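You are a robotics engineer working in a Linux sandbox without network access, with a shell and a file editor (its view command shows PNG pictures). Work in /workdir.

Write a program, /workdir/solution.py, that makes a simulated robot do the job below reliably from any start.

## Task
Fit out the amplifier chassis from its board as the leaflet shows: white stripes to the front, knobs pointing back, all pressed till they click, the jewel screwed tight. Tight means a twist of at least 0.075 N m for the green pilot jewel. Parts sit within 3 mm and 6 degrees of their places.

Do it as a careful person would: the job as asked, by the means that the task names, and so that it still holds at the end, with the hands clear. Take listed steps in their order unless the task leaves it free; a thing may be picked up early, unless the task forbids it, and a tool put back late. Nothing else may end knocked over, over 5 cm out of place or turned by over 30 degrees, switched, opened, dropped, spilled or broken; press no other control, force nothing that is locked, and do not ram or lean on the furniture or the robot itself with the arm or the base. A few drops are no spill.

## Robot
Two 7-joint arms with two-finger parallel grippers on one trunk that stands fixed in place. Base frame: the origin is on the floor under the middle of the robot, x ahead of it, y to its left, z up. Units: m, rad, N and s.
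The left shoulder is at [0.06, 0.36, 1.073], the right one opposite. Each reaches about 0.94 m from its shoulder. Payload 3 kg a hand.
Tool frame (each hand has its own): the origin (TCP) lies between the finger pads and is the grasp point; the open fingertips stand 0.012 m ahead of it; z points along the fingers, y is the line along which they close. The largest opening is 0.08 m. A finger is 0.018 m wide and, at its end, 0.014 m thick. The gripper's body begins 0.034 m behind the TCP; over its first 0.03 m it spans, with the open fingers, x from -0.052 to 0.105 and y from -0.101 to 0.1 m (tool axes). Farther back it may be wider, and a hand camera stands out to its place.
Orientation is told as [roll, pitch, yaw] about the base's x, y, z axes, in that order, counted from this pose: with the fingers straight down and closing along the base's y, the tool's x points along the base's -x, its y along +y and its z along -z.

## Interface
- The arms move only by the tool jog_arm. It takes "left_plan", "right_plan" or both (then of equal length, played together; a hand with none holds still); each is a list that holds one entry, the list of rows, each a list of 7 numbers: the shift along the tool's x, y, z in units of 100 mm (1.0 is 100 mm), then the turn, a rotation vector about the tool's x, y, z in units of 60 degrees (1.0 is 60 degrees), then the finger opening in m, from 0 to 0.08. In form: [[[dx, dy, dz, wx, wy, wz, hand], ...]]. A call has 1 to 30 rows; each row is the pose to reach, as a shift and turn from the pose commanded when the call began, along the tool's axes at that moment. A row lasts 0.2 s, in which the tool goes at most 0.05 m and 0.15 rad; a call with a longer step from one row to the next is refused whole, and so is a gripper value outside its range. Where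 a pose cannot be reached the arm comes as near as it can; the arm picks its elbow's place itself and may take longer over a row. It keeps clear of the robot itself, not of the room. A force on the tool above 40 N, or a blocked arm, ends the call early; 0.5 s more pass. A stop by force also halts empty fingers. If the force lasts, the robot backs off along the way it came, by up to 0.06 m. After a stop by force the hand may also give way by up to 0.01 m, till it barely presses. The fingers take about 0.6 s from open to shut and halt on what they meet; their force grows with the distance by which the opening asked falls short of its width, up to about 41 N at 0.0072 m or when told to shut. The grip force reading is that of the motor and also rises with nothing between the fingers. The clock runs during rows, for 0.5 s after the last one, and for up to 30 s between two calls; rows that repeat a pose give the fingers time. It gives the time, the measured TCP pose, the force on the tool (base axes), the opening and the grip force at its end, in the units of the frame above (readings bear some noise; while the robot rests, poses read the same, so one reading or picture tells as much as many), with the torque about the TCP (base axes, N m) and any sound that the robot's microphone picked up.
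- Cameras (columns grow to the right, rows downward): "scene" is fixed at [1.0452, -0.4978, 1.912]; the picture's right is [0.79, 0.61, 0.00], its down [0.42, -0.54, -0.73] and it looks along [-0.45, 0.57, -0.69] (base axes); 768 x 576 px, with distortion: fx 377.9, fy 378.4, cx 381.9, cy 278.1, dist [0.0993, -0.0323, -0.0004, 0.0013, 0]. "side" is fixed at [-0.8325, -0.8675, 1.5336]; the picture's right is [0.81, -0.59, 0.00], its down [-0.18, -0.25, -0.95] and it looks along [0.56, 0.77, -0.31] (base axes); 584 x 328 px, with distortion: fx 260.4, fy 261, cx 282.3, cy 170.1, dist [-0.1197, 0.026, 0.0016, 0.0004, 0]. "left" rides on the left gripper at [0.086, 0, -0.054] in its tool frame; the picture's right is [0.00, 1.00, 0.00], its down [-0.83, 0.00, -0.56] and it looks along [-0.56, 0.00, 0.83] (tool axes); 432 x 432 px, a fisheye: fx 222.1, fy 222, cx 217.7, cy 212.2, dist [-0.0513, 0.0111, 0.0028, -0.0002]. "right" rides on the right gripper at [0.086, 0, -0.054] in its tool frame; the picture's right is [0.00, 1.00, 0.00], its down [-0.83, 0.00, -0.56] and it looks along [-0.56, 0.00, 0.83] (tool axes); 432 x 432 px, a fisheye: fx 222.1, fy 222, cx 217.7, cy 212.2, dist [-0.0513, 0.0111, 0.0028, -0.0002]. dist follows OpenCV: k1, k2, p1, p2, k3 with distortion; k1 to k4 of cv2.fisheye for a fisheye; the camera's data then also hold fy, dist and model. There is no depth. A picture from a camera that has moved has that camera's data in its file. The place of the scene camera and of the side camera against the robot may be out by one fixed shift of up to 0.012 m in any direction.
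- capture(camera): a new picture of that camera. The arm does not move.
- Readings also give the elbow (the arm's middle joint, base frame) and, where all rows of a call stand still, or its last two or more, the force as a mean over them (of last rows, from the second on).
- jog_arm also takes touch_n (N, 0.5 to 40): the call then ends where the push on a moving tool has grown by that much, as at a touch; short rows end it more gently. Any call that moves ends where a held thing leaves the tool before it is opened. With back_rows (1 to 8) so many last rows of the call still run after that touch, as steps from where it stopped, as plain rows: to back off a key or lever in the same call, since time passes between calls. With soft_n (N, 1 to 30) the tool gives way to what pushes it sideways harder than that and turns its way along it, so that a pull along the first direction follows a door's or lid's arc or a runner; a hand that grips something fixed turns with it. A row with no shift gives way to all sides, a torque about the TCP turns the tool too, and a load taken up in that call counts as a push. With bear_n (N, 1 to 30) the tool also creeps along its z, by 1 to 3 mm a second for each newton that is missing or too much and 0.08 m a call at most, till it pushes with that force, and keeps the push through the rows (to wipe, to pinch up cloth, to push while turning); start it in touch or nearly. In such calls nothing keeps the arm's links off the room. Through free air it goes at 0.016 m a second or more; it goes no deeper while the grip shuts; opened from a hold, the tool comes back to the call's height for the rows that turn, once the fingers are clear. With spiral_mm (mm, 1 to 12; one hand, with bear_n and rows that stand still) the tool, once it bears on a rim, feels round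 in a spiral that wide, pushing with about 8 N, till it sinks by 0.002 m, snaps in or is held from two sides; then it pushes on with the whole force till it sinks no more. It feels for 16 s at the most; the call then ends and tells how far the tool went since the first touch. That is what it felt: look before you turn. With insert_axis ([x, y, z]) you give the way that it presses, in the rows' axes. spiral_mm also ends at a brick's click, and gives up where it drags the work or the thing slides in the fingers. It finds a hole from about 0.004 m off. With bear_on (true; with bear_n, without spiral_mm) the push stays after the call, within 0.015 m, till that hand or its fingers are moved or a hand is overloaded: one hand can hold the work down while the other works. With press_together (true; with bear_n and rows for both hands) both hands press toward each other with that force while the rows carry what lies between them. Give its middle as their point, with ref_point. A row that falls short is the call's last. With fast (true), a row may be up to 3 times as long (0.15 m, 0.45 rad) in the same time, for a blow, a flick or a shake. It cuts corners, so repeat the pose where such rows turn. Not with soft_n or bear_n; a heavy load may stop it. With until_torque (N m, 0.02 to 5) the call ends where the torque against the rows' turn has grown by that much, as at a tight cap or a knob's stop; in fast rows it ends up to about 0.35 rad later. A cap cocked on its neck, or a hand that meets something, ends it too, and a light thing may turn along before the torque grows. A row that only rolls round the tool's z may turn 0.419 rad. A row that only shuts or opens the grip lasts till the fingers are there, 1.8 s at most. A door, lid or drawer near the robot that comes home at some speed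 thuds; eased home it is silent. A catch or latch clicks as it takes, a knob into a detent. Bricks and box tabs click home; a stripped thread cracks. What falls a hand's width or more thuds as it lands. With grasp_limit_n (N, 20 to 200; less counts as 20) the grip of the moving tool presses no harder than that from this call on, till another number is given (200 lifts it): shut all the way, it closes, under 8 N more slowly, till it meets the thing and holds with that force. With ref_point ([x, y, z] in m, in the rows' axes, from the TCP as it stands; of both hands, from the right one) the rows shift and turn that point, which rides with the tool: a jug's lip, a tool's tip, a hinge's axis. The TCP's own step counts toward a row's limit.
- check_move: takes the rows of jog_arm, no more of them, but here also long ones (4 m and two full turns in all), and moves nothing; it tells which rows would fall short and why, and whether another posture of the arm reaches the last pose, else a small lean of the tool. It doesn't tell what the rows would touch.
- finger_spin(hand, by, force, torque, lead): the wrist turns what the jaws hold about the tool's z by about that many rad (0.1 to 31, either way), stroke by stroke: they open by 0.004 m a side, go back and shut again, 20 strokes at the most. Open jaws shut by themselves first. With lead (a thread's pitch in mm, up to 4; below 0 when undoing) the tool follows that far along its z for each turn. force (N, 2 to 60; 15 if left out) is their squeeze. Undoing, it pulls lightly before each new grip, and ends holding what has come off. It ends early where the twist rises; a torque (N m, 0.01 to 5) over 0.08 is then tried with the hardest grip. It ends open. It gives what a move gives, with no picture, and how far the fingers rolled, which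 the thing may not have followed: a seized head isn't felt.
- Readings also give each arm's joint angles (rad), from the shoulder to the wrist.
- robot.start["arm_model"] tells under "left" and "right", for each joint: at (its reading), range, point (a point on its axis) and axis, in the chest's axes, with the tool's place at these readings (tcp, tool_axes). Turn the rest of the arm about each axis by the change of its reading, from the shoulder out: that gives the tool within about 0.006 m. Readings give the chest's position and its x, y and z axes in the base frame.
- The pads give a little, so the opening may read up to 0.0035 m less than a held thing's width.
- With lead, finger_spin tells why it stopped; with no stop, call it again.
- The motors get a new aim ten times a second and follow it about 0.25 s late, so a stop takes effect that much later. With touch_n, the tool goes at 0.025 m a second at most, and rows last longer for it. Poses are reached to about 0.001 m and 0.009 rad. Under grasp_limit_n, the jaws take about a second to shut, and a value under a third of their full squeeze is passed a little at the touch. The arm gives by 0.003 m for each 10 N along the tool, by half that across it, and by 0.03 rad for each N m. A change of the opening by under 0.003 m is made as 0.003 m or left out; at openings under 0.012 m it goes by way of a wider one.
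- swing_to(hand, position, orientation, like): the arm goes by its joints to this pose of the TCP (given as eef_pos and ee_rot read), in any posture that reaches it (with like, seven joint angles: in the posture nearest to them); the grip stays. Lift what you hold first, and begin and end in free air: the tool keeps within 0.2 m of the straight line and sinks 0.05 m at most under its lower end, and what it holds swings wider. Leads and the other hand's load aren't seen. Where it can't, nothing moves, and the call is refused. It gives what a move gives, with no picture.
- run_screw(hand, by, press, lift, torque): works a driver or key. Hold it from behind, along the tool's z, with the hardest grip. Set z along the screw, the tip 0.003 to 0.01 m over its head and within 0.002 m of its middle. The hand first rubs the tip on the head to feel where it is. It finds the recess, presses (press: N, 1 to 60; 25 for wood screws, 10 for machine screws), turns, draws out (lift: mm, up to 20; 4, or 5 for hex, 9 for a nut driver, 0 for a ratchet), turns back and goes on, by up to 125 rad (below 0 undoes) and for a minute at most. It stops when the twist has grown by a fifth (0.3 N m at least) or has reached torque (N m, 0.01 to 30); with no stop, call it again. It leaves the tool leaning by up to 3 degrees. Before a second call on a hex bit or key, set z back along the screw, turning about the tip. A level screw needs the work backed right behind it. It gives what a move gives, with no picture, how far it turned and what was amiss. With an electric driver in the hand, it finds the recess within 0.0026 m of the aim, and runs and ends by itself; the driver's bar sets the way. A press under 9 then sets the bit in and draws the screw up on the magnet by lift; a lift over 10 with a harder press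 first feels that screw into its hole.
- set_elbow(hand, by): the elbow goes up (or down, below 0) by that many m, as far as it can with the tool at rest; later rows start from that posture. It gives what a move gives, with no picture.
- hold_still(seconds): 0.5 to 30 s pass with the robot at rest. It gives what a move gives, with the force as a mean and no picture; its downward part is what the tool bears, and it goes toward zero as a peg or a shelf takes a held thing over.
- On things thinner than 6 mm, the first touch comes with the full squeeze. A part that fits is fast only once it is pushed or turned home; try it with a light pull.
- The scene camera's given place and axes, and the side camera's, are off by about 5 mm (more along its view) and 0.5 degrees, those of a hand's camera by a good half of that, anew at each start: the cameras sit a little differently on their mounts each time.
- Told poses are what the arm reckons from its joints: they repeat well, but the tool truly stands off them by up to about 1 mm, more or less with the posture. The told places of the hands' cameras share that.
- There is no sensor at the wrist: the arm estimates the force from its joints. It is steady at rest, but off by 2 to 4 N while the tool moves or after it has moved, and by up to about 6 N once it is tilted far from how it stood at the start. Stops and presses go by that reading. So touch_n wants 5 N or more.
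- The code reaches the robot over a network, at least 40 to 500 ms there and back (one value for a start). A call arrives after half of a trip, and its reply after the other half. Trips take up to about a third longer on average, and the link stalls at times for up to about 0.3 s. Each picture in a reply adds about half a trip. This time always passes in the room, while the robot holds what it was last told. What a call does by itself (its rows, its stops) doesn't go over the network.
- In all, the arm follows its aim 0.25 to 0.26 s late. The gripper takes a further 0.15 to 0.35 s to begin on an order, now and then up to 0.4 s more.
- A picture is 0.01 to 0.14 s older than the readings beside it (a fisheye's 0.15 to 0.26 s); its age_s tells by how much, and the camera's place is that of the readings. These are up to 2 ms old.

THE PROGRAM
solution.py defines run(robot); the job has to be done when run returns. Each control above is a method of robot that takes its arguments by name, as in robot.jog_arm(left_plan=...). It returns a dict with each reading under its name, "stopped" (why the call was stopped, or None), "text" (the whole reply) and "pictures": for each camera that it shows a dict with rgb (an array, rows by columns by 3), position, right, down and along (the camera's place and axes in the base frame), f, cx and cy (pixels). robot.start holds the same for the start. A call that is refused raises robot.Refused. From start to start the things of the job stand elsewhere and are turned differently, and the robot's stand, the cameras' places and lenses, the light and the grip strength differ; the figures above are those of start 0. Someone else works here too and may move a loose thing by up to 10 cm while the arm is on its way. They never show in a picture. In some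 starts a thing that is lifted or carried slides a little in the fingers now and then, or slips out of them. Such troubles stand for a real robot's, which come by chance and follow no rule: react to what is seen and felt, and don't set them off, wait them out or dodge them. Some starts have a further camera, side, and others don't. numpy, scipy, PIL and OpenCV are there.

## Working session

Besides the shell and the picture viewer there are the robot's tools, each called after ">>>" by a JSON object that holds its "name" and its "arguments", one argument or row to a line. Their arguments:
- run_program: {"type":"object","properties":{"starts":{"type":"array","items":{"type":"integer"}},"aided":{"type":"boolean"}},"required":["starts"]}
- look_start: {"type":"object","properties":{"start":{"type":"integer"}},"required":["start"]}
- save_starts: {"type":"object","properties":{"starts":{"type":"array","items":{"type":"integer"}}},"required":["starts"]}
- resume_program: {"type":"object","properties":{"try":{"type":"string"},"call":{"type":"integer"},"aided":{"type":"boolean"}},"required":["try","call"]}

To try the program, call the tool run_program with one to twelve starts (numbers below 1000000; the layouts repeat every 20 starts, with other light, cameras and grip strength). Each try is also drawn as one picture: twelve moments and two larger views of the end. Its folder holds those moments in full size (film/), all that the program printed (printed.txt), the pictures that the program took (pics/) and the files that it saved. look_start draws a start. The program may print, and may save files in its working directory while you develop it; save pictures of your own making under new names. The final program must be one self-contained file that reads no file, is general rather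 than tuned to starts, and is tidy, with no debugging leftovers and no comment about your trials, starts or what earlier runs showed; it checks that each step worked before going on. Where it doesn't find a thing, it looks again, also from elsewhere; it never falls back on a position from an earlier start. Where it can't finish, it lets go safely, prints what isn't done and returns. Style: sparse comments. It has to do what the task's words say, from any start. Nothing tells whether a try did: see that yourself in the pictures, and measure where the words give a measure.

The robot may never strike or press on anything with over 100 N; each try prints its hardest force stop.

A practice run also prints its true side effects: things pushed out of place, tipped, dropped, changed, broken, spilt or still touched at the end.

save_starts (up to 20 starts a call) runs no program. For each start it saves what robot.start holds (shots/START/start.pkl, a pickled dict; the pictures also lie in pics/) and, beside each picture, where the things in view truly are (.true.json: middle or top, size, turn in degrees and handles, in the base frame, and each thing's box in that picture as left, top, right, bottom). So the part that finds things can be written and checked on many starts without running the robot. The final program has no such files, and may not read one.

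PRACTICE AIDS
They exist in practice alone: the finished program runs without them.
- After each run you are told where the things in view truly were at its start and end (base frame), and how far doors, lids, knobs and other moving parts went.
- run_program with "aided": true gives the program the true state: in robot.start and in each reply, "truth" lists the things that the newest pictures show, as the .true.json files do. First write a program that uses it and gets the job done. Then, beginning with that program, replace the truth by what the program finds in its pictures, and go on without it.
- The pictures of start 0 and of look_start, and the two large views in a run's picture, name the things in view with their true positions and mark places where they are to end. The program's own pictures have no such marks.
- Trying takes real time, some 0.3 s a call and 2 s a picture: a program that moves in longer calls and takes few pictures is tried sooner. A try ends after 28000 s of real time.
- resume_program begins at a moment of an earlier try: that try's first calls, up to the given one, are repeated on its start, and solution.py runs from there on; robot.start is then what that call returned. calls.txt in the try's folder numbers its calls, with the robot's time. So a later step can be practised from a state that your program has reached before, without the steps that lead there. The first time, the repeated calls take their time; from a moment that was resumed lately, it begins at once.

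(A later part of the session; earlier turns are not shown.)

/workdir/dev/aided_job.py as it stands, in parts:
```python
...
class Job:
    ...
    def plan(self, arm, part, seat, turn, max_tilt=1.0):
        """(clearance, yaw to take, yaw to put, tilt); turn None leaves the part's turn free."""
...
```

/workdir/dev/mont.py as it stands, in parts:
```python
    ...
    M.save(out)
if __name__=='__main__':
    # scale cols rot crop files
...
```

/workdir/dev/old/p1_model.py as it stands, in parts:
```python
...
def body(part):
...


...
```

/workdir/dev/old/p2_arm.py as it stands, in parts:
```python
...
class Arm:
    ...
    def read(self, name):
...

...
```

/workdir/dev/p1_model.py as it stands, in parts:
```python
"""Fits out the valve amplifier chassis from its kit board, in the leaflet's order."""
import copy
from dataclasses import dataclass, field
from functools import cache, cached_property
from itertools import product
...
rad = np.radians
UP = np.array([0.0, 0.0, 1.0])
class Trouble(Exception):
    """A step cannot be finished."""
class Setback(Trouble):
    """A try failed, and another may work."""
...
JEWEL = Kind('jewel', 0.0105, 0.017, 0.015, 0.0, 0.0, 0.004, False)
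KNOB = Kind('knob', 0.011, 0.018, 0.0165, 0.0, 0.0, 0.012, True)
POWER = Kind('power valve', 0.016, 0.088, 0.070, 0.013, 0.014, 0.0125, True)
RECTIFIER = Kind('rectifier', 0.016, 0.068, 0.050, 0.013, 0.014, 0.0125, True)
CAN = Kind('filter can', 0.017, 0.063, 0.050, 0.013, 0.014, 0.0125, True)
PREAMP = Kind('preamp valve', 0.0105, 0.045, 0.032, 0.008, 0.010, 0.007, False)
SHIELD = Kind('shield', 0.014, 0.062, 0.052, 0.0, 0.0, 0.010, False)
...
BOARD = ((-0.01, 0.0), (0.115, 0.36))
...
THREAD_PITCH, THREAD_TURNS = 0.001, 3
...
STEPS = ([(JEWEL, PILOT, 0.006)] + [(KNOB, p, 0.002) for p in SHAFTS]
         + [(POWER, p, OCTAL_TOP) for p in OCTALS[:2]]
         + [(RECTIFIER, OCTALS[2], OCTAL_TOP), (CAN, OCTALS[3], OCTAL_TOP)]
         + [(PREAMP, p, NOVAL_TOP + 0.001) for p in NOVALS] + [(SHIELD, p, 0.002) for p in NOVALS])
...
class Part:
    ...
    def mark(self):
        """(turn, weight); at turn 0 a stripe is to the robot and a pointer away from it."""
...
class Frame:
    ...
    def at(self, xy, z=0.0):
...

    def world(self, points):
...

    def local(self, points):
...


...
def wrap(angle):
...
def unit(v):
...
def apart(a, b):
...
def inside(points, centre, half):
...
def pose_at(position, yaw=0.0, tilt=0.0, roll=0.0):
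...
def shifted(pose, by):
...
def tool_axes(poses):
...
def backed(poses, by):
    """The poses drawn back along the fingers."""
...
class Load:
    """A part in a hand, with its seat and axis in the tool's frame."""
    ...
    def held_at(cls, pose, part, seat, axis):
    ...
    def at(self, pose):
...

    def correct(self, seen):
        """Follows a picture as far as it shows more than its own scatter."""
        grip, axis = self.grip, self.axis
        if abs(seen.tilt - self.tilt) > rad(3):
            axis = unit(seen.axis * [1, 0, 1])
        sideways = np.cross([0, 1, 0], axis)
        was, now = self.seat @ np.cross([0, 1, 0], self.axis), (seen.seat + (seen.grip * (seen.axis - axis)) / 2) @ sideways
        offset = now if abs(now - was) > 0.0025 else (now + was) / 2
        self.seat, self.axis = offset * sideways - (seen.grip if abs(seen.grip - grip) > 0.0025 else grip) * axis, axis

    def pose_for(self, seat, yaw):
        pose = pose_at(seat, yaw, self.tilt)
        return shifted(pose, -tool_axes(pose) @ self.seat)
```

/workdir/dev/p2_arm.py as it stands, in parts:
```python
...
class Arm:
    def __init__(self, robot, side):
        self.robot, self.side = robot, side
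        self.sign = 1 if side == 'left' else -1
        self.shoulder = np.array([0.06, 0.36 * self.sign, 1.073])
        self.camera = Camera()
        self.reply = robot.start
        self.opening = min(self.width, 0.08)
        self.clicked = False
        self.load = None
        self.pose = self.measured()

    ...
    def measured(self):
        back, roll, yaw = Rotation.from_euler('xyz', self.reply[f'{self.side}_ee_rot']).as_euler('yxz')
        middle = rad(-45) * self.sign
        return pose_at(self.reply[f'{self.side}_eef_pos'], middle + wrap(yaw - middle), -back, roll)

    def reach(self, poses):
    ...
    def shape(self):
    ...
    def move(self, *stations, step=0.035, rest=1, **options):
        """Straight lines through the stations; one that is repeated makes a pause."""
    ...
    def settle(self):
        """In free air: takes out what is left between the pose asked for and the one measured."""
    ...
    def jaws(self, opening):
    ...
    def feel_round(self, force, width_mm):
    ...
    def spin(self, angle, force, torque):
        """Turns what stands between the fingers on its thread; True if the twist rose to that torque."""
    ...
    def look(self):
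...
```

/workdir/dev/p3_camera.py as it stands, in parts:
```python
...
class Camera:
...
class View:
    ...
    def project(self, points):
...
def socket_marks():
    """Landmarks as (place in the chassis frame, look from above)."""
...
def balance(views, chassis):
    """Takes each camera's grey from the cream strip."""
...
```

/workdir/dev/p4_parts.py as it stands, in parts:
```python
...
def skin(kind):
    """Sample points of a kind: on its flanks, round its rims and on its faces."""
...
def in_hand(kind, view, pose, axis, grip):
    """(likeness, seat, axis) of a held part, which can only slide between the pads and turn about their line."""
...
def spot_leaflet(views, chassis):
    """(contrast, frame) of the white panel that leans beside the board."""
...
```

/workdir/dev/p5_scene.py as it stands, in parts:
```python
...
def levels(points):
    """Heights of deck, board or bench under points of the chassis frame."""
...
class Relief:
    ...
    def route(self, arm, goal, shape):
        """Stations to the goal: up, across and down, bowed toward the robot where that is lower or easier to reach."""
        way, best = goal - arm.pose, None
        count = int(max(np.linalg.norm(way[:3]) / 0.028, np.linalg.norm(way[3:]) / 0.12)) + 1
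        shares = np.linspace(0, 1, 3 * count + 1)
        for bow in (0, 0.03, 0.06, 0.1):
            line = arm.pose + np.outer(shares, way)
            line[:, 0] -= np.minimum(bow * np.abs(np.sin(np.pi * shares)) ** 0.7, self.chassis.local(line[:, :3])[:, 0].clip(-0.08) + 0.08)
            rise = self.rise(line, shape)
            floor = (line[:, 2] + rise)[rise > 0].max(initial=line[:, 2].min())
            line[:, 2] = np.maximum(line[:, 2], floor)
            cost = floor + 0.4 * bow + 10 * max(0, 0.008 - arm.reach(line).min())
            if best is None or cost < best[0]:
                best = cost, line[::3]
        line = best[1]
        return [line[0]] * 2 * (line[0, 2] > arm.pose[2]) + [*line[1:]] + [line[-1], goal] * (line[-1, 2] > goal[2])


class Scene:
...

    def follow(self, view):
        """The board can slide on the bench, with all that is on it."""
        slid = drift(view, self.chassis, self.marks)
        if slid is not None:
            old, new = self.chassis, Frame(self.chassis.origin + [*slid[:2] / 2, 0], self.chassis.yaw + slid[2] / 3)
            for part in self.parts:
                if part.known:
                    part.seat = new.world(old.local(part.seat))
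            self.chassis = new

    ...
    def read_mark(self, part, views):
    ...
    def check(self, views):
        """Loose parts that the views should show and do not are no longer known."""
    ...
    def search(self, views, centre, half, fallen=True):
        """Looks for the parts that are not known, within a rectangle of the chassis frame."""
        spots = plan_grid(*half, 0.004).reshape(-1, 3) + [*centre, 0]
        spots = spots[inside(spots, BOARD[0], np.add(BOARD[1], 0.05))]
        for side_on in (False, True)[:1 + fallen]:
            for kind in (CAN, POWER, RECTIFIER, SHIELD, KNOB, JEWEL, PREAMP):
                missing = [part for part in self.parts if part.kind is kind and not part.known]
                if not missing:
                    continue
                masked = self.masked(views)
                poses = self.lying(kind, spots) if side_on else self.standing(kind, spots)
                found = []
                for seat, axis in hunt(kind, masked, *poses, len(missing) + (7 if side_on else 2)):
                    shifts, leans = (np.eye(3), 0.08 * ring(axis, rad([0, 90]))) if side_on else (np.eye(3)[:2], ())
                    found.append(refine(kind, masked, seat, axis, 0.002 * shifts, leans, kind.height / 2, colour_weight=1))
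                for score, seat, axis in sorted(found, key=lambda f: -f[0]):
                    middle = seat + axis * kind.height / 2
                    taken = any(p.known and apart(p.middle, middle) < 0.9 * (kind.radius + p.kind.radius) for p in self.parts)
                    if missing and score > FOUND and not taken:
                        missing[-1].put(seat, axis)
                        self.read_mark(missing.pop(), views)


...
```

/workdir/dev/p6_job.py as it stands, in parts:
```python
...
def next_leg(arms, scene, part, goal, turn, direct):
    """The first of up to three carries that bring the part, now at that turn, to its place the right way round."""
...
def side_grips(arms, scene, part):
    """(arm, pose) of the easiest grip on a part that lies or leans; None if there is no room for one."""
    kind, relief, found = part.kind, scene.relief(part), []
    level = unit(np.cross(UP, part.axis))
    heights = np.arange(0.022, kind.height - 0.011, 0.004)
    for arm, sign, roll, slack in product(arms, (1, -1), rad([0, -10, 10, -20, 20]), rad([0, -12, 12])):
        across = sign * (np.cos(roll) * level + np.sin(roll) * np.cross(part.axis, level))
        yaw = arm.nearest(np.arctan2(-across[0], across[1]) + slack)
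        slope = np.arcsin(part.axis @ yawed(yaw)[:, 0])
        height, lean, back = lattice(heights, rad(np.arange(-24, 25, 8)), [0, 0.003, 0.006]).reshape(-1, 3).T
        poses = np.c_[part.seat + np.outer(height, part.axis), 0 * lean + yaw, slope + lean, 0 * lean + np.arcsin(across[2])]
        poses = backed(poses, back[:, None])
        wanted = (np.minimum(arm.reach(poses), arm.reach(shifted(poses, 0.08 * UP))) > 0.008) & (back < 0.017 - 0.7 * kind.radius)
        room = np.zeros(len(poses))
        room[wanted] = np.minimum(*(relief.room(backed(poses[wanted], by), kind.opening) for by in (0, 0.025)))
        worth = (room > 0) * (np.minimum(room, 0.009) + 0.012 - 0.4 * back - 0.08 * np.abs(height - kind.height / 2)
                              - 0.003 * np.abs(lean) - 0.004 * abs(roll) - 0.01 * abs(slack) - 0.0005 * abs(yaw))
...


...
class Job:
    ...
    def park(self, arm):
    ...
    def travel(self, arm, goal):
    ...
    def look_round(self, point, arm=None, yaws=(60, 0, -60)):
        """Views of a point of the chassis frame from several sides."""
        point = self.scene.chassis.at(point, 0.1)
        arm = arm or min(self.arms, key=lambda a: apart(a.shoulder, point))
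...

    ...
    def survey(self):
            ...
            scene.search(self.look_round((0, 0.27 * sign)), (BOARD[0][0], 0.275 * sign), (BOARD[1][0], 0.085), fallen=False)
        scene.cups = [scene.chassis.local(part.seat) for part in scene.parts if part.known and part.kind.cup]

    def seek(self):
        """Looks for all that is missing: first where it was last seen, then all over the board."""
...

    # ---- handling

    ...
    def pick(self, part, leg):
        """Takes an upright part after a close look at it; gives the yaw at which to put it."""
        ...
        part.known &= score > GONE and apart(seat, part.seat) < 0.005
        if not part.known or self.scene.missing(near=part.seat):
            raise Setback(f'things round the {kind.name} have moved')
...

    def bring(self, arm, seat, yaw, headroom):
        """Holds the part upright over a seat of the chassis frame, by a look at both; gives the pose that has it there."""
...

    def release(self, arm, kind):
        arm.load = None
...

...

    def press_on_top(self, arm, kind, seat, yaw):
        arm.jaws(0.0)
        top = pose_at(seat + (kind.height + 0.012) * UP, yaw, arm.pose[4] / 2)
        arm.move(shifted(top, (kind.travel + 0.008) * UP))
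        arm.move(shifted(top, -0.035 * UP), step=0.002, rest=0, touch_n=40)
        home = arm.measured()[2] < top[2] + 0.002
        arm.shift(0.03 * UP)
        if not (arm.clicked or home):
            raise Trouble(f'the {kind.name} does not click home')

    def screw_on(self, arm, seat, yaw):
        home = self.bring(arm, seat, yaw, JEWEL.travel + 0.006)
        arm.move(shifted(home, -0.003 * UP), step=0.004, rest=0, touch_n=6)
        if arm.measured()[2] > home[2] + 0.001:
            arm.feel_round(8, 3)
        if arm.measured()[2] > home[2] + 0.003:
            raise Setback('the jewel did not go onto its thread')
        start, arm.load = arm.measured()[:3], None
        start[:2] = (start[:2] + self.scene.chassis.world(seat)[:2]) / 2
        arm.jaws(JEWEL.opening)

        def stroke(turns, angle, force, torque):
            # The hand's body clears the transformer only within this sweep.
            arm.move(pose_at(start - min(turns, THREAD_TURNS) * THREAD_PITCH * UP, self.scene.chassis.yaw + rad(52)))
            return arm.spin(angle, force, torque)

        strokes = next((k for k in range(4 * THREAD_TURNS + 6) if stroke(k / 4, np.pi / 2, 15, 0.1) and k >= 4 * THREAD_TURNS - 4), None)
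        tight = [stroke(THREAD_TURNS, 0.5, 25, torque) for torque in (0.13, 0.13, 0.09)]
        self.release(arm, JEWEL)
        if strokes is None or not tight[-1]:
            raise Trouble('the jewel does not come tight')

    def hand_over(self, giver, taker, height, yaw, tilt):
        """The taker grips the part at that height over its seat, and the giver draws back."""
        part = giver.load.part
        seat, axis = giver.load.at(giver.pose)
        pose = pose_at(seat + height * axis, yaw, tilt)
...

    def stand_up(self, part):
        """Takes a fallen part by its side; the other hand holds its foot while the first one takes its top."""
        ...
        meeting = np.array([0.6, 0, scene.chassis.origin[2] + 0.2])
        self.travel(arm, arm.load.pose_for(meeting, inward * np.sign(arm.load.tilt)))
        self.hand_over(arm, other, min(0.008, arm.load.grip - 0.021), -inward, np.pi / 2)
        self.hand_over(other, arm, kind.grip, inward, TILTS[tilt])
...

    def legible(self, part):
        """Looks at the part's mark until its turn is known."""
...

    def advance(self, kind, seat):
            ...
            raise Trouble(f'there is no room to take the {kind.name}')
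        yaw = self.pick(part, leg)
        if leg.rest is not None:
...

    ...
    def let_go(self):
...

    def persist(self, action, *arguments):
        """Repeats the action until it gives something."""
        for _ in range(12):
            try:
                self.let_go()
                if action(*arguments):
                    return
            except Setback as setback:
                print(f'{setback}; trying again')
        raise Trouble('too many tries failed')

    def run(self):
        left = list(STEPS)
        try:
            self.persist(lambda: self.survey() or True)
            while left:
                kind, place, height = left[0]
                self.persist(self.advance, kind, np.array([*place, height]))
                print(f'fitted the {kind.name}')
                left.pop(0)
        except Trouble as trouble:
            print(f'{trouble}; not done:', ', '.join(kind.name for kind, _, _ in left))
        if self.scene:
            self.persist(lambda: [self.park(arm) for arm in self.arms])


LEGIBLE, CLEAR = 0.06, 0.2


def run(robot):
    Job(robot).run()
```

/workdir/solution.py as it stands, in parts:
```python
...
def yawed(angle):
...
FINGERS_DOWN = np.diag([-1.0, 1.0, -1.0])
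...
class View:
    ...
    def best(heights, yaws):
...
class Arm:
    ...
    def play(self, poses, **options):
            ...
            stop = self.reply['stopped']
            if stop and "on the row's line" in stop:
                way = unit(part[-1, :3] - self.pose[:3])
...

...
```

```bash
cd /workdir/dev; python3 - <<'EOF'
def sub(f,*pairs):
    s=open(f).read()
    for a,b in pairs:
        assert s.count(a)==1,(f,a,s.count(a)); s=s.replace(a,b)
    open(f,'w').write(s)
def between(f,a,b,new):
    s=open(f).read(); i=s.index(a); j=s.index(b,i); open(f,'w').write(s[:i]+new+s[j:])
between('p1_model.py','    def correct(self, seen):','    def pose_for','''    def correct(self, seen):
        """Follows a picture as far as it shows more than its own scatter."""
        half, leans = self.part.kind.height / 2, abs(seen.tilt - self.tilt) > rad(3)
        middle = self.seat + half * self.axis
        slid = (seen.seat + half * seen.axis - middle) * [1, 0, 1]
        if leans:
            self.axis = unit(seen.axis * [1, 0, 1])
        along = (slid @ self.axis) * self.axis
        for shift, least in ((along, 0.0), (slid - along, 0.5)):
            middle = middle + shift * (1 if leans or np.linalg.norm(shift) > 0.0025 else least)
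        self.seat = middle - half * self.axis

''')
sub('p2_arm.py',('''        middle = rad(-45) * self.sign
        return pose_at(self.reply[f'{self.side}_eef_pos'], middle + wrap(yaw - middle), -back, roll)
''','''        return pose_at(self.reply[f'{self.side}_eef_pos'], self.wound(yaw), -back, roll)

    def wound(self, yaw):
        """The same yaw within the wrist's range."""
        middle = rad(-45) * self.sign
        return middle + wrap(yaw - middle)
'''),("        self.load = None\n","        self.load = self.source = None\n"))
sub('p5_scene.py',('''    def follow(self, view):''','''    def strayed(self):
        return [part for part in self.parts if not part.known and part.seat is not None]

    def loose(self, kind):
        parts = [part for part in self.parts if part.kind is kind and part.known and not part.fitted]
        return sorted(parts, key=lambda part: apart(part.seat, self.chassis.origin))

    def follow(self, view):'''),
("spots = spots[inside(spots, BOARD[0], np.add(BOARD[1], 0.05))]","spots = spots[inside(spots, BOARD[0], np.add(BOARD[1], 0.05))]"))
sub('p6_job.py',("arm.nearest(","arm.wound("),
("point = self.scene.chassis.at(point, 0.1)","point = self.scene.chassis.at(point, 0.105)"),
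("if not part.known or self.scene.missing(near=part.seat):","if scene.strayed():"))
between('p6_job.py','    def seek(self):','    # ---- handling','''    def seek(self, kind):
        """Looks for what has strayed where it was last seen, then all over the board."""
        scene = self.scene
        last = [scene.chassis.local(part.seat)[:2] for part in scene.strayed()]
        for centre in last + [(x, y) for x in (0.04, -0.08) for y in (0.28, 0.1, -0.1, -0.28)]:
            if scene.strayed() or not scene.loose(kind):
                views = self.look_round(centre)
                scene.check(views)
                scene.search(views, centre, (0.12, 0.12))
        for part in scene.strayed():
            part.seat = None

''')
between('p6_job.py','    def bring(self','    def release(','''    def inspect(self, arm):
        """Sees how the part sits in the hand."""
        view, pose, load = arm.look(), arm.measured(), arm.load
        score, *seen = in_hand(load.part.kind, view, pose, load.at(pose)[1], load.grip)
        if score > 0.35:
            load.correct(Load.held_at(pose, load.part, *seen))
        return view

    def bring(self, arm, seat, yaw, headroom):
        """Holds the part upright over a seat of the chassis frame; gives the pose that has it there."""
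        self.travel(arm, arm.load.pose_for(self.scene.chassis.world(seat) + headroom * UP, yaw))
        self.scene.follow(self.inspect(arm))
        home = arm.load.pose_for(self.scene.chassis.world(seat), yaw)
        arm.move(shifted(home, max(headroom, arm.pose[2] - home[2]) * UP), step=0.01)
        arm.settle()
        return home

''')
between('p6_job.py','    def press_on_top(','    def hand_over(','''    def press_on_top(self, arm, kind, seat, yaw):
        arm.jaws(0.0)
        tilt = arm.pose[4]
        top = backed(pose_at(seat + kind.height * UP, yaw, tilt), 0.012)
        arm.move(shifted(top, (kind.travel + 0.008) * UP))
        arm.move(shifted(top, -0.035 * UP), step=0.002, rest=0, touch_n=40)
        home = arm.measured()[2] < top[2] + 0.002 + 0.009 * abs(tilt)
        arm.shift(0.03 * UP)
        if not (arm.clicked or home):
            raise Trouble(f'the {kind.name} does not click home')

    def screw_on(self, arm, seat, yaw):
        home = self.bring(arm, seat, yaw, JEWEL.travel + 0.006)
        arm.move(shifted(home, -0.003 * UP), step=0.004, rest=0, touch_n=6)
        if arm.measured()[2] > home[2] + 0.001:
            arm.feel_round(8, 3)
        if arm.measured()[2] > home[2] + 0.003:
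            raise Setback('the jewel did not go onto its thread')
        start = (arm.measured()[:3] + self.scene.chassis.world(seat) + JEWEL.grip * UP) / 2
        arm.load = None
        arm.jaws(JEWEL.opening)

        def stroke(turns, angle, force, torque):
            # The hand's body clears the transformer only within a quarter turn from here.
            arm.move(pose_at(start - min(turns, THREAD_TURNS) * THREAD_PITCH * UP, self.scene.chassis.yaw + rad(52)))
            return arm.spin(angle, force, torque)

        for turns in np.arange(0, THREAD_TURNS + 1.5, 0.25):
            if stroke(turns, np.pi / 2, 15, 0.1) and turns >= THREAD_TURNS - 1:
                break
        tight = any([stroke(turns, 0.5, 25, 0.13) for _ in range(2)]) or stroke(turns, 0.5, 25, 0.09)
        self.release(arm, JEWEL)
        if not tight:
            raise Trouble('the jewel does not come tight')

''')
sub('p6_job.py',('''        self.travel(arm, arm.load.pose_for(meeting, inward * np.sign(arm.load.tilt)))
''','''        self.travel(arm, shifted(arm.pose, 0.04 * UP))
        self.inspect(arm)
        self.travel(arm, arm.load.pose_for(meeting, inward * np.sign(arm.load.tilt)))
'''))
between('p6_job.py','    def legible(','        yaw = self.pick(part, leg)','''    def plan(self, part, seat):
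        """The part's next leg; one whose mark does not show has it to the back, and is turned first."""
        scene = self.scene
        if part.kind.keyed and part.mark()[1] < CLEAR:
            scene.read_mark(part, self.look_round(scene.chassis.local(part.seat) - [0.02, 0, 0], yaws=(45, 0, -45)))
        hidden = part.kind.keyed and part.mark()[1] < LEGIBLE
        return next_leg(self.arms, scene, part, scene.chassis.world(seat), np.pi if hidden else part.mark()[0], not hidden)

    def advance(self, kind, seat):
        """Moves a part of that kind one leg on; gives it once it is in its place."""
        scene = self.scene
        self.seek(kind)
        if not scene.loose(kind):
            raise Trouble(f'no {kind.name} was found')
        relays = []
        for part in scene.loose(kind):
            leg = part.upright and self.plan(part, seat)
            if leg and leg.rest is None:
                break
            relays += [(part, leg)] * bool(leg)
        else:
            if not relays:
                self.stand_up(next(part for part in scene.loose(kind) if not part.upright))
                return None
            part, leg = relays[0]
''')
s=open('p6_job.py').read(); i=s.index('    def persist(')
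open('p6_job.py','w').write(s[:i]+'''    def persist(self, action, *arguments):
        """Repeats the action until it gives something."""
        for _ in range(12):
            try:
                self.let_go()
                if action(*arguments):
                    return
            except Setback as setback:
                print(f'{setback}; trying again')
        raise Trouble('too many tries failed')

    def stand_clear(self):
        for arm in self.arms:
            self.park(arm)
        return True

    def run(self):
        left = list(STEPS)
        try:
            self.persist(self.survey)
            while left:
                kind, place, height = left[0]
                self.persist(self.advance, kind, np.array([*place, height]))
                print(f'fitted the {left.pop(0)[0].name}')
        except Trouble as trouble:
            print(f'{trouble}; not done:', ', '.join(kind.name for kind, _, _ in left))
        if self.scene:
            with suppress(Trouble):
                self.persist(self.stand_clear)


LEGIBLE, CLEAR = 0.06, 0.2


def run(robot):
    Job(robot).run()
''')
sub('p6_job.py',("if part.known and part.kind.cup]\n","if part.known and part.kind.cup]\n        return True\n"))
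sub('p1_model.py',("import copy\n","import copy\nfrom contextlib import suppress\n"))
EOF
cat > build.sh <<'EOF'
#!/bin/bash
# build.sh [extra files...]  -> /workdir/solution.py
cd /workdir/dev; cat p1_model.py p3_camera.py p4_parts.py p2_arm.py p5_scene.py p6_job.py "$@" > ../solution.py; python3 -m py_compile ../solution.py && wc -l ../solution.py
EOF
chmod +x build.sh
cat > spy.py <<'EOF'


# ======== dev wrapper
import pickle, time, traceback, functools
np.set_printoptions(precision=1, suppress=True, linewidth=200)
NAMES = {JEWEL: 'green pilot jewel', KNOB: 'oxblood pointer knob', POWER: 'tall power valve', RECTIFIER: 'brown-based rectifier valve',
         CAN: 'blue filter can', PREAMP: 'small preamp valve', SHIELD: 'valve shield'}
LOG = open('log.txt', 'w'); _print = print
class S: t = 0; n = 0; truth = []; job = None; depth = 0; tag = ''; lifts = 0; keep = True; seed = 0
def out(*a, loud=False):
    line = f'{S.t:6.1f} ' + '  ' * S.depth + ' '.join(map(str, a)); _print(line, file=LOG, flush=True)
    if loud or '!!' in line: _print(line[:150])
def print(*a): out('>>', *a, loud=not str(a[0]).startswith('fitted'))
def P(p): return f"{np.array(p[:3])*1000}{np.degrees(p[3:]).round().astype(int) if len(p) > 3 else ''}"
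def true_of(kind, near):
    ts = [t for t in S.truth if t['name'] == NAMES[kind]]
    return min(ts, key=lambda t: np.linalg.norm(np.array(t['centre']) - near), default=None)
def versus(kind, seat, axis, turn=None):
    mid = seat + axis * (kind.height - kind.pins) / 2; t = true_of(kind, mid)
    if not t: return '(no truth)'
    return f"err {(mid - t['centre']) * 1000} truth yaw {t.get('yaw', 0) + 90:.0f} tilt {t.get('tilt')}" + ('' if turn is None else f' est {np.degrees(turn[0]):.1f} w {turn[1]:.2f}')
class Spy:
    def __init__(s, robot): s.r = robot; s.start = robot.start; s.Refused = robot.Refused; s.last = robot.start
    def __getattr__(s, name):
        def call(**k):
            r = getattr(s.r, name)(**k)
            if name == 'capture':
                S.n += 1; S.truth = r.get('truth', [])
                if S.keep: pickle.dump({**s.last, **r, 'tag': S.tag}, open(f'v{S.n:03d}.pkl', 'wb'))
                return r
            S.t = r.get('time', S.t); s.last = r
            extra = [l[:75] for l in r['text'].split('\n') if not l.startswith(('time', 'left_', 'right_', 'chest', 'left joints', 'right joints', 'stops so far'))]
            opts = {a: b for a, b in k.items() if not a.endswith('plan') and a not in ('insert_axis', 'hand', 'lead')}
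            side = k.get('hand') or ('left' if 'left_plan' in k else 'right')
            if extra or 'bear_n' in opts:
                bad = any(w in r['text'] for w in ('limit', 'blocked', 'out of reach', 'short', 'thud', 'crack'))
                out('.', side[0], opts, P(r[side + '_eef_pos']), r[side + '_wrist_force'], r[side + '_width'], *extra, '!!' * bad)
            return r
        return call
def wrapped(cls, name, before=None, after=None):
    f = getattr(cls, name)
    @functools.wraps(f)
    def g(*a, **k):
        if before: out(name, before(*a, **k))
        S.depth += 1; old, S.tag = S.tag, name; t0 = time.process_time()
        try: r = f(*a, **k)
        finally: S.depth -= 1; S.tag = old
        if after:
            text = after(r, *a, **k)
            if text: out(f'{name} #{S.n} ({time.process_time() - t0:.0f}s)', text)
        return r
    setattr(cls, name, g)
def chassis_err(scene):
    t = [t for t in S.truth if t['name'] == 'amplifier chassis']
    return f"chassis {P(scene.chassis.origin)} {np.degrees(scene.chassis.yaw):.2f}" + (f" truth {np.array(t[0]['centre']) * 1000 + [1.5, 0, -11]} {t[0]['yaw'] + 90}" if t else '')
def dump(scene, name):
    pickle.dump((scene.chassis.origin, scene.chassis.yaw, scene.leaflet and (scene.leaflet.origin, scene.leaflet.yaw), scene.cups, scene.marks[7:],
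                 [(p.kind.name, p.seat, p.axis, p.known, p.fitted, p.readings) for p in scene.parts], [(a.camera.mount, a.camera.grey) for a in S.job.arms]), open(name, 'wb'))
_put = Part.put
def put(self, seat, axis=UP):
    _put(self, seat, axis)
    if S.tag == 'search': out('found', self.kind.name, P(seat), axis.round(2).tolist() if axis[2] < 1 else '', versus(self.kind, seat, axis))
Part.put = put
wrapped(Job, 'find_chassis', after=lambda r, j: chassis_err(j.scene) + f' leaflet {j.scene.leaflet and P(j.scene.leaflet.origin)}')
wrapped(Job, 'calibrate', after=lambda r, j, *a: chassis_err(j.scene))
wrapped(Job, 'place_leaflet', after=lambda r, j, v: f'{j.scene.leaflet and P([*j.scene.leaflet.origin, j.scene.leaflet.yaw])}')
wrapped(Job, 'look_round', after=lambda r, j, *a, **k: ' '.join(P(v.eye) for v in r))
wrapped(Scene, 'search', before=lambda s, *a, **k: dump(s, f's{S.n:03d}.pk') or [p.kind.name for p in s.parts if not p.known], after=lambda r, s, *a, **k: f'missing {[p.kind.name for p in s.parts if not p.known]}')
wrapped(Scene, 'check', after=lambda r, s, v: s.strayed() and f'strayed {[(p.kind.name, versus(p.kind, p.seat, p.axis)) for p in s.strayed()]}')
wrapped(Job, 'plan', after=lambda l, j, p, s: f'{p.kind.name} {P(p.seat)} ' + (f"{l.arm.side} take/put/tilt/turn {np.degrees([l.take, l.put, l.tilt, l.turn]).round()} rest {None if l.rest is None else P(l.rest)}" if l else 'NONE') + f' mark {np.degrees(p.mark()[0]):.0f} {p.mark()[1]:.2f}')
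wrapped(Job, 'take', before=lambda j, a, p, pose, lead: f'{p.kind.name} #{S.n} {P(pose)} ' + versus(p.kind, p.seat, p.axis, p.mark() if p.kind.keyed else None))
wrapped(Job, 'inspect', after=lambda r, j, a, *x, **k: f'tilt {np.degrees(a.load.tilt):.1f} grip {a.load.grip * 1000:.1f} ' + versus(a.load.part.kind, *a.load.at(a.measured())))
wrapped(Job, 'bring', after=lambda r, j, *a: f'home {P(r)} ' + chassis_err(j.scene))
wrapped(Job, 'confirm', after=lambda r, j, a, p: p.kind.name + ' ' + versus(p.kind, p.seat, UP) + ('' if a.clicked or p.kind is JEWEL else ' !! NO CLICK'))
wrapped(Job, 'stand_up', before=lambda j, p: dump(j.scene, f'u{S.n:03d}.pk') or f'!! {p.kind.name} {P(p.seat)} {p.axis.round(2).tolist()}')
for n in ('press_on_top', 'put_back'): wrapped(Job, n, before=lambda *a: '!!')
for n in ('hand_over', 'set_down'): wrapped(Job, n, before=lambda *a: '')
def guarded(job, body):
    S.job = job; S.seed = int(job.arms[0].reply['pictures']['left']['cx'] * 1000) if 'left' in job.arms[0].reply.get('pictures', {}) else 0
    try: body()
    except Exception: out(traceback.format_exc()); _print(traceback.format_exc()[-600:])
    if job.scene: dump(job.scene, 'end.pk')
def run(robot):
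    job = Job(Spy(robot)); guarded(job, job.run)
EOF
cat > h.py <<'EOF'
import pickle,glob,os,sys,time
src=''.join(open(f'/workdir/dev/{n}.py').read() for n in ('p1_model','p3_camera','p4_parts','p2_arm','p5_scene','p6_job'))
open('/tmp/sol.py','w').write(src); sys.path.insert(0,'/tmp'); import sol as _m; globals().update({k:v for k,v in _m.__dict__.items() if not k.startswith('__')})
from PIL import Image
np.set_printoptions(precision=2,suppress=True,linewidth=160)
RUNS=[d for d in sorted(glob.glob('/workdir/runs/01[23]_start*')) if os.path.exists(d+'/s_right5.pkl')]
class Stub:
    def __init__(s,r): s.start=r
    def capture(s,camera): return s.start
def mk(r,side,cam):
    a=Arm(Stub(r),side); a.camera=cam; v=a.look(); v.pose,v.r,v.side=a.measured(),r,side; v.p=v.pose[:3]; v.R=tool_axes(v.pose)
    return v
def ld(f,cams):
    r=pickle.load(open(f,'rb')); side=list(r['pictures'])[0]
    return mk(r,side,cams[side])
def zero(): return {'left':Camera(),'right':Camera()}
def calib(d):
    o,y,m=pickle.load(open(d+'/calib.pk','rb')); cams={s:Camera(m[s]) for s in m}; ch=Frame(o,y)
    sv=[ld(f'{d}/s_{s}{k}.pkl',cams) for s in m for k in range(6)]
    balance([v for v in sv if v.p[2]<1.1],ch)
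    return ch,cams,sv
def tile(ims,cols,out='/tmp/m.png'):
    ims=[np.clip(i,0,255).astype(np.uint8) for i in ims]; ims=[np.dstack([i]*3) if i.ndim==2 else i for i in ims]
    h=max(i.shape[0] for i in ims); w=max(i.shape[1] for i in ims); M=np.zeros((h*((len(ims)+cols-1)//cols),w*cols,3),np.uint8)
    for k,i in enumerate(ims): M[(k//cols)*h:(k//cols)*h+i.shape[0],(k%cols)*w:(k%cols)*w+i.shape[1]]=i
    Image.fromarray(M).save(out)
NAMES = {JEWEL: 'green pilot jewel', KNOB: 'oxblood pointer knob', POWER: 'tall power valve', RECTIFIER: 'brown-based rectifier valve', CAN: 'blue filter can', PREAMP: 'small preamp valve', SHIELD: 'valve shield'}
KINDS={n:k for k,n in NAMES.items()}; BYNAME={k.name:k for k in NAMES}
def true_parts(r):
    return [(KINDS[t['name']],np.array([*t['centre'][:2],t['foot_top_z'][1]-KINDS[t['name']].height]),wrap(rad(t['yaw']+90)),t['tilt']) for t in r['truth'] if t['name'] in KINDS]
def restore(f):
    o,y,leaf,cups,marks,parts,cams=pickle.load(open(f,'rb')); s=Scene(Frame(o,y)); s.leaflet=leaf and Frame(*leaf); s.cups=cups; s.marks=socket_marks()+marks
    s.parts=[Part(BYNAME[n],*rest) for n,*rest in parts]
    return s,{'left':Camera(*cams[0]),'right':Camera(*cams[1])}
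def arms0():
    r=pickle.load(open('/workdir/shots/0/start.pkl','rb')); return [Arm(Stub(r),s) for s in ('left','right')]
def overlay(k,v,seat,axis,size=110,zoom=3):
    fl,ri,_=skin(k); to=v.eye-seat; up=to@axis; fr=unit(to-up*axis); out=to@fr; sd=np.cross(axis,fr)
    P=[]
    for r,h,sg,n0,n1,_ in fl.T:
        c=(r-n1*(up-h)/n0)/out
        if abs(c)<1: P.append(seat+h*axis+r*(c*fr+sg*np.sqrt(1-c*c)*sd))
    for r,h,a,b0,b1,n0,n1 in ri.T:
        if max(b0*(out*np.cos(a)-r)+b1*(up-h),n0*(out*np.cos(a)-r)+n1*(up-h))>0: P.append(seat+h*axis+r*(np.cos(a)*fr+np.sin(a)*sd))
    uv=v.project(np.array(P)); c=uv.mean(0); size=max(size,1.15*np.ptp(uv,axis=0).max()); z=330/size
    M=np.array([[-z,0,165+z*c[0]],[0,-z,165+z*c[1]]]); im=cv2.warpAffine(np.clip(v.rgb*1.3,0,255).astype(np.uint8),M,(330,330),flags=cv2.INTER_CUBIC)
    for p in uv: cv2.circle(im,tuple((M@[*p,1]).round().astype(int)),1,(255,0,0),-1)
    return im
EOF
cat > /tmp/c1.py <<'EOF'
import sys; sys.path.insert(0,'/workdir/dev')
from h import *
d=RUNS[5]; ch,cams,sv=calib(d); sc=Scene(ch); t0=time.time()
c,sc.leaflet=spot_leaflet([sv[0],sv[6]],ch); print(c,sc.leaflet)
sc.search([sv[0],sv[1],sv[2]],(BOARD[0][0],0.275),(BOARD[1][0],0.085),fallen=False)
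sc.search([sv[6],sv[10],sv[11]],(BOARD[0][0],-0.275),(BOARD[1][0],0.085),fallen=False)
print(time.time()-t0,[(p.kind.name,p.known) for p in sc.parts if not p.known])
sc.cups=[ch.local(p.seat) for p in sc.parts if p.known and p.kind.cup]; arms=arms0()
for kind,place,h in STEPS:
    goal=ch.at(place,h)
    for _ in range(4):
        p=sc.loose(kind)[0]; t0=time.time(); l=next_leg(arms,sc,p,goal,p.mark()[0],True)
        print(kind.name,p.seat*1000,np.degrees(p.mark()[0]).round(),l and (l.arm.side,np.degrees([l.take,l.put,l.tilt,l.turn]).round(),l.rest),round(time.time()-t0,1))
        if l is None or l.rest is None: p.put(goal); p.fitted=True; break
        p.put(l.rest); p.readings=[(l.turn,1)]
EOF
python3 /tmp/c1.py
```

```text
0.9285714285714286 Frame(origin=array([0.72, 0.65, 0.88]), yaw=np.float64(-0.002980449925022982))
7.064533472061157 []
jewel [ 678.89 -224.71  895.  ] 0.0 ('right', array([ 15., -40.,  15., 305.]), array([0.7 , 0.05, 0.94])) 0.8
jewel [696.89  45.67 943.  ] -55.0 ('left', array([-35., -25.,   0., 315.]), None) 0.3
knob [680.99 290.37 895.  ] 40.0 ('left', array([-20., -60.,  20.,  -0.]), None) 0.3
knob [681.23 365.37 895.  ] -25.0 ('left', array([20., 45., 20., -0.]), None) 0.3
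power valve [826.67 290.08 909.  ] 14.0 ('left', array([-51., -65.,  15.,  -0.]), None) 0.2
power valve [826.4  365.86 909.  ] -19.0 ('left', array([ 71.,  70.,   0., 340.]), array([0.83, 0.29, 0.91])) 0.4
power valve [826.67 290.08 909.  ] -20.0 ('left', array([-75., -55.,  20.,  -0.]), None) 0.2
rectifier [750.99 290.22 909.  ] -32.0 ('left', array([-22.,  10.,   0.,  -0.]), None) 0.3
filter can [750.45 366.29 909.  ] 27.0 ('left', array([57., 30.,  0., -0.]), None) 0.3
preamp valve [ 825.15 -171.79  905.  ] 0.0 ('right', array([ 50.,  40.,   5., 350.]), None) 0.2
preamp valve [ 825.01 -227.29  905.  ] 0.0 ('right', array([30., 30.,  0., -0.]), None) 0.2
preamp valve [ 824.41 -282.33  905.  ] 0.0 ('right', array([ 0., -0.,  0., -0.]), None) 0.3
shield [ 749.66 -171.54  895.  ] 0.0 ('right', array([ 50.,  35.,   5., 345.]), None) 0.2
shield [ 749.44 -226.79  895.  ] 0.0 ('right', array([-40.,  35.,   0.,  75.]), None) 0.3
shield [ 749.39 -281.61  895.  ] 0.0 ('right', array([ 0., 30.,  0., 30.]), None) 0.3
```

```bash
cd /workdir; dev/build.sh spy.py
```

```text
1530 ../solution.py
```

>>> {"name": "run_program", "arguments": {
  "starts": [12,7],
  "aided": true
}}

```text
start 12: the program ran to its end; ended at 4 s after 4 calls; force stops 0; side effects: none; picture: runs/018_start12/film.png
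truly, at the start (base frame, m): blue filter can middle [0.75, 0.365, 0.934], turned -65.0 degrees; brown-based rectifier valve middle [0.75, 0.29, 0.937], turned -120.0 degrees; tall power valve middle [0.825, 0.29, 0.947], turned -75.0 degrees; tall power valve middle [0.825, 0.365, 0.947], turned -110.0 degrees; small preamp valve middle [0.825, -0.172, 0.924], turned -90.0 degrees; small preamp valve middle [0.825, -0.227, 0.924], turned -90.0 degrees; small preamp valve middle [0.825, -0.282, 0.924], turned -90.0 degrees; valve shield middle [0.75, -0.172, 0.926], turned -90.0 degrees; valve shield middle [0.75, -0.227, 0.926], turned -90.0 degrees; valve shield middle [0.75, -0.282, 0.926], turned -90.0 degrees; oxblood pointer knob middle [0.68, 0.29, 0.904], turned -50.0 degrees; oxblood pointer knob middle [0.68, 0.365, 0.904], turned -115.0 degrees; green pilot jewel middle [0.68, -0.225, 0.903], turned -90.0 degrees; amplifier chassis middle [0.763, 0.05, 0.954], turned -90.0 degrees; amplifier kit board middle [0.755, 0.05, 0.894], turned -90.0 degrees
truly, at the end (base frame, m): blue filter can middle [0.75, 0.365, 0.934], turned -65.0 degrees; brown-based rectifier valve middle [0.75, 0.29, 0.937], turned -120.0 degrees; tall power valve middle [0.825, 0.29, 0.947], turned -75.0 degrees; tall power valve middle [0.825, 0.365, 0.947], turned -110.0 degrees; small preamp valve middle [0.825, -0.172, 0.924], turned -90.0 degrees; small preamp valve middle [0.825, -0.227, 0.924], turned -90.0 degrees; small preamp valve middle [0.825, -0.282, 0.924], turned -90.0 degrees; valve shield middle [0.75, -0.172, 0.926], turned -90.0 degrees; valve shield middle [0.75, -0.227, 0.926], turned -90.0 degrees; valve shield middle [0.75, -0.282, 0.926], turned -90.0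 degrees; oxblood pointer knob middle [0.68, 0.29, 0.904], turned -50.0 degrees; oxblood pointer knob middle [0.68, 0.365, 0.904], turned -115.0 degrees; green pilot jewel middle [0.68, -0.225, 0.903], turned -90.0 degrees; amplifier chassis middle [0.763, 0.05, 0.954], turned -90.0 degrees; amplifier kit board middle [0.755, 0.05, 0.894], turned -90.0 degrees; flux cleaner spray trigger middle [0.955, -0.389, 1.06], turned to -0.0 degrees (shut 0.0, open 20.0)
truly, parts that move: flux cleaner spray trigger turns from 0 (shut) to 20 (open) degrees: -0 at the start, -0 to -0 on the way, -0 at the end
f.park(self.other(arm))
    ~~~~~~~~~^^^^^^^^^^^^^^^^^
  File "solution.py", line 1097, in park
    self.go(arm, rest)
    ~~~~~~~^^^^^^^^^^^
  File "solution.py", line 1090, in go
    if not arm.move(*self.scene.relief().route(arm, goal, arm.shape())):
                     ~~~~~~~~~~~~~~~~~~~~~~~~~^^^^^^^^^^^^^^^^^^^^^^^^
  File "solution.py", line 859, in route
    return [line[0]] * 2 * (line[0, 2] > arm.pose[2]) + [*line[1:]] + [line[-1], goal] * (line[-1, 2] > goal[2])
           ~~~~~~~~~~~~~~^~~~~~~~~~~~~~~~~~~~~~~~~~~~
TypeError: can't multiply sequence by non-int of type 'numpy.bool'

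start 7: the program ran to its end; ended at 5 s after 4 calls; force stops 0; side effects: none; picture: runs/018_start7/film.png
truly, at the start (base frame, m): blue filter can middle [0.75, 0.365, 0.934], turned -65.0 degrees; brown-based rectifier valve middle [0.75, 0.29, 0.937], turned -120.0 degrees; tall power valve middle [0.825, 0.29, 0.947], turned -75.0 degrees; tall power valve middle [0.825, 0.365, 0.947], turned -110.0 degrees; small preamp valve middle [0.825, -0.172, 0.924], turned -90.0 degrees; small preamp valve middle [0.825, -0.227, 0.924], turned -90.0 degrees; small preamp valve middle [0.825, -0.282, 0.924], turned -90.0 degrees; valve shield middle [0.75, -0.172, 0.926], turned -90.0 degrees; valve shield middle [0.75, -0.227, 0.926], turned -90.0 degrees; valve shield middle [0.75, -0.282, 0.926], turned -90.0 degrees; oxblood pointer knob middle [0.68, 0.29, 0.904], turned -50.0 degrees; oxblood pointer knob middle [0.68, 0.365, 0.904], turned -115.0 degrees; green pilot jewel middle [0.68, -0.225, 0.903], turned -90.0 degrees; amplifier chassis middle [0.763, 0.05, 0.954], turned -90.0 degrees; flux cleaner spray trigger middle [0.955, -0.39, 1.06], turned to -0.0 degrees (shut 0.0, open 20.0); amplifier kit board middle [0.755, 0.05, 0.894], turned -90.0 degrees
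truly, at the end (base frame, m): blue filter can middle [0.75, 0.365, 0.934], turned -65.0 degrees; brown-based rectifier valve middle [0.75, 0.29, 0.937], turned -120.0 degrees; tall power valve middle [0.825, 0.29, 0.947], turned -75.0 degrees; tall power valve middle [0.825, 0.365, 0.947], turned -110.0 degrees; small preamp valve middle [0.825, -0.172, 0.924], turned -90.0 degrees; small preamp valve middle [0.825, -0.227, 0.924], turned -90.0 degrees; small preamp valve middle [0.825, -0.282, 0.924], turned -90.0 degrees; valve shield middle [0.75, -0.172, 0.926], turned -90.0 degrees; valve shield middle [0.75, -0.227, 0.926], turned -90.0 degrees; valve shield middle [0.75, -0.282, 0.926], turned -90.0 degrees; oxblood pointer knob middle [0.68, 0.29, 0.904], turned -50.0 degrees; oxblood pointer knob middle [0.68, 0.365, 0.904], turned -115.0 degrees; green pilot jewel middle [0.68, -0.225, 0.903], turned -90.0 degrees; amplifier chassis middle [0.763, 0.05, 0.954], turned -90.0 degrees; amplifier kit board middle [0.755, 0.05, 0.894], turned -90.0 degrees; flux cleaner spray trigger middle [0.955, -0.39, 1.06], turned to -0.0 degrees (shut 0.0, open 20.0)
truly, parts that move: flux cleaner spray trigger turns from 0 (shut) to 20 (open) degrees: -0 at the start, -0 to -0 on the way, -0 at the end
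f.park(self.other(arm))
    ~~~~~~~~~^^^^^^^^^^^^^^^^^
  File "solution.py", line 1097, in park
    self.go(arm, rest)
    ~~~~~~~^^^^^^^^^^^
  File "solution.py", line 1090, in go
    if not arm.move(*self.scene.relief().route(arm, goal, arm.shape())):
                     ~~~~~~~~~~~~~~~~~~~~~~~~~^^^^^^^^^^^^^^^^^^^^^^^^
  File "solution.py", line 859, in route
    return [line[0]] * 2 * (line[0, 2] > arm.pose[2]) + [*line[1:]] + [line[-1], goal] * (line[-1, 2] > goal[2])
           ~~~~~~~~~~~~~~^~~~~~~~~~~~~~~~~~~~~~~~~~~~
TypeError: can't multiply sequence by non-int of type 'numpy.bool'
```

```bash
cd /workdir/dev; cat > ed.py <<'EOF'
import os; os.chdir('/workdir/dev')
def sub(f,*pairs):
    s=open(f).read()
    for a,b in pairs:
        assert s.count(a)==1,(f,a,s.count(a)); s=s.replace(a,b)
    open(f,'w').write(s)
def between(f,a,b,new):
    s=open(f).read(); i=s.index(a); j=s.index(b,i) if b else len(s); open(f,'w').write(s[:i]+new+s[j:])
EOF
python3 - <<'EOF'
from ed import *
sub('p5_scene.py',('''        line = best[1]
        return [line[0]] * 2 * (line[0, 2] > arm.pose[2]) + [*line[1:]] + [line[-1], goal] * (line[-1, 2] > goal[2])
''','''        first, *line = best[1]
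        return ([first, first] if first[2] > arm.pose[2] else []) + line + ([line[-1], goal] if line[-1][2] > goal[2] + 1e-6 else [])
'''))
EOF
cat > mock.py <<'EOF'
"""kinematic stand-in with stubbed perception, to catch plain errors before a real run"""
import pickle,numpy as np,sys,os,time
os.makedirs('/tmp/mock',exist_ok=True); os.chdir('/tmp/mock'); sys.path.insert(0,'/workdir')
import solution as m
from solution import *
R=Rotation; D=FINGERS_DOWN
CH=Frame(np.array([0.765,0.05,0.943]),0.0)
KIT=[(JEWEL,.68,-.225,0),(KNOB,.68,.29,40),(KNOB,.68,.365,-25),(RECTIFIER,.75,.29,-30),(CAN,.75,.365,25),(POWER,.825,.29,15),(POWER,.825,.365,-20)]+[(k,x,y,0) for k,x in((PREAMP,.825),(SHIELD,.75)) for y in(-.172,-.227,-.282)]
class T:
    def __init__(s,k,x,y,t): s.kind=k; s.p=np.array([x,y,0.895+k.cup]); s.R=yawed(rad(t)); s.by=None; s.fit=False
    turn=property(lambda s:np.arctan2(s.R[1,0],s.R[0,0]))
W=[T(*k) for k in KIT]
def near(kind,seat): return min((t for t in W if t.kind is kind),key=lambda t:np.linalg.norm(t.p-seat))
m.spot_chassis=lambda v:(0.8,CH); m.spot_leaflet=lambda v,c:(0.9,Frame(np.array([0.737,0.646,0.88]),0.0))
m.sightings=lambda *a:[1,2,3]; m.adjust=lambda c,*a:(CH,[0.2]); m.balance=lambda *a:0; m.printed_marks=lambda *a:[]; m.drift=lambda *a:None
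def refine(kind,views,seat,axis,*a,**k):
    t=near(kind,seat); return (1.0,t.p.copy(),t.R[:,2].copy()) if np.linalg.norm(t.p-seat)<0.01 else (0.1,seat,axis)
m.refine=refine; m.in_hand=lambda kind,view,pose,axis,grip,*a:(0.8,near(kind,pose[:3]-grip*axis).p.copy(),near(kind,pose[:3]-grip*axis).R[:,2].copy())
m.read_turn=lambda kind,v,seat,axis:(near(kind,seat).turn,0.1*(abs(near(kind,seat).turn)<1.7 or kind is KNOB))
def search(s,views,centre,half,fallen=True):
    for t in W:
        if inside(CH.local(t.p),centre,half) and not any(p.known and p.kind is t.kind and np.linalg.norm(p.seat-t.p)<0.01 for p in s.parts):
            for p in [p for p in s.parts if p.kind is t.kind and not p.known][:1]: p.put(t.p.copy(),t.R[:,2].copy()); s.read_mark(p,views)
Scene.search=search
class Robot:
    class Refused(Exception): pass
    def __init__(s,drop=None):
        s.start=pickle.load(open('/workdir/shots/0/start.pkl','rb')); s.r=dict(s.start); s.rows=0; s.spun=0; s.lifts=0; s.drop=drop
    def jog_arm(s,**k):
        r=dict(s.r); r.update(stopped=None,text='',heard=None); side='left' if 'left_plan' in k else 'right'
        rows=np.array(k[side+'_plan'][0]); assert 1<=len(rows)<=30; s.rows+=len(rows); prev=np.zeros(7)
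        p0=np.array(r[side+'_eef_pos']); A0=R.from_euler('xyz',r[side+'_ee_rot']).as_matrix()@D
        for row in rows:
            assert np.linalg.norm(row[:3]-prev[:3])<=0.5,row
            assert (R.from_rotvec(prev[3:6]*np.pi/3).inv()*R.from_rotvec(row[3:6]*np.pi/3)).magnitude()<=0.15; prev=row
            p=p0+A0@row[:3]/10; A=A0@R.from_rotvec(row[3:6]*np.pi/3).as_matrix(); w=row[6]; low=0
            for t in W:
                if w>0 and t.by and t.by[0]==side: t.by=None
                q=t.R.T@(p-t.p)
                if w==0 and r[side+'_width']>2*t.kind.radius and np.hypot(*q[:2])<0.008 and -0.003<q[2]<t.kind.height+0.003 and not (t.fit and t.kind is PREAMP):
                    t.by=(side,A.T@(t.p-p),A.T@t.R); s.lifts+=1; r[side+'_width']=2*t.kind.radius; s.z0=p[2]
                if t.by and t.by[0]==side:
                    t.p,t.R=p+A@t.by[1],A@t.by[2]; w=2*t.kind.radius
                    floor=levels(CH.local(t.p))+0.943+t.kind.cup; place=[h for kk,xy,h in STEPS if kk is t.kind and apart(CH.at(xy),t.p)<0.003]
                    if place: floor=0.943+place[0]
                    low=max(floor-t.p[2],0)*('touch_n' in k and t.R[2,2]>0.9); t.p[2]+=low
                    if low and place and k['touch_n']>20: r['heard']='snap'; t.fit=True; print('   snap',t.kind.name,np.degrees(t.turn).round(1),t.R[2,2].round(4))
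                    if s.drop and s.lifts==s.drop[0] and p[2]>s.z0+0.01:
                        t.by=None; w=0; t.p=np.array(s.drop[1]); a=unit(np.array(s.drop[2],float)); t.R=R.align_vectors([a],[UP])[0].as_matrix(); s.drop=None; r['stopped']='left the tool'
            if w==0 and 'touch_n' in k: low=max(0.955-p[2],0)
            r[side+'_eef_pos']=list(p+low*UP); r[side+'_ee_rot']=list(R.from_matrix(A@D).as_euler('xyz')); r[side+'_width']=w
            if low: r['stopped']="on the row's line"
            if r['stopped']: break
        r['time']=s.rows*0.2; s.r=r; return r
    def capture(s,camera): return dict(pictures={camera:s.start['pictures'][camera]})
    def finger_spin(s,**k): s.spun+=k['by']; return {**s.r,'text':'rose' if s.spun>18.8 else '','stopped':None}
if __name__=='__main__':
    if hasattr(m,'S'): m.S.keep=False
    r=Robot(eval(sys.argv[1]) if len(sys.argv)>1 else None); m.run(r); print(r.rows,'rows',sum(t.fit for t in W),'clicked')
EOF
./build.sh spy.py; time python3 mock.py 2>&1 | tail -30
```

```text
1530 ../solution.py
  78.4 >>    snap knob 0.0 1.0
  96.8 >>    snap knob 0.0 1.0
 115.2 >>    snap power valve 0.0 1.0
 148.8 >>    snap power valve -0.0 1.0
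 166.0 >>    snap rectifier -0.0 1.0
 182.4 >>    snap filter can 0.0 1.0
 200.8 >>    snap preamp valve -10.0 1.0
 217.0 >>    snap preamp valve 60.0 1.0
 232.8 >>    snap preamp valve 0.0 1.0
 250.8 >>    snap shield -15.0 1.0
 270.0 >>    snap shield 75.0 1.0
 288.8 >>    snap shield 30.0 1.0
 297.6 >> 1488 rows 12 clicked
real	0m13.998s
user	0m13.594s
sys	0m0.462s
```

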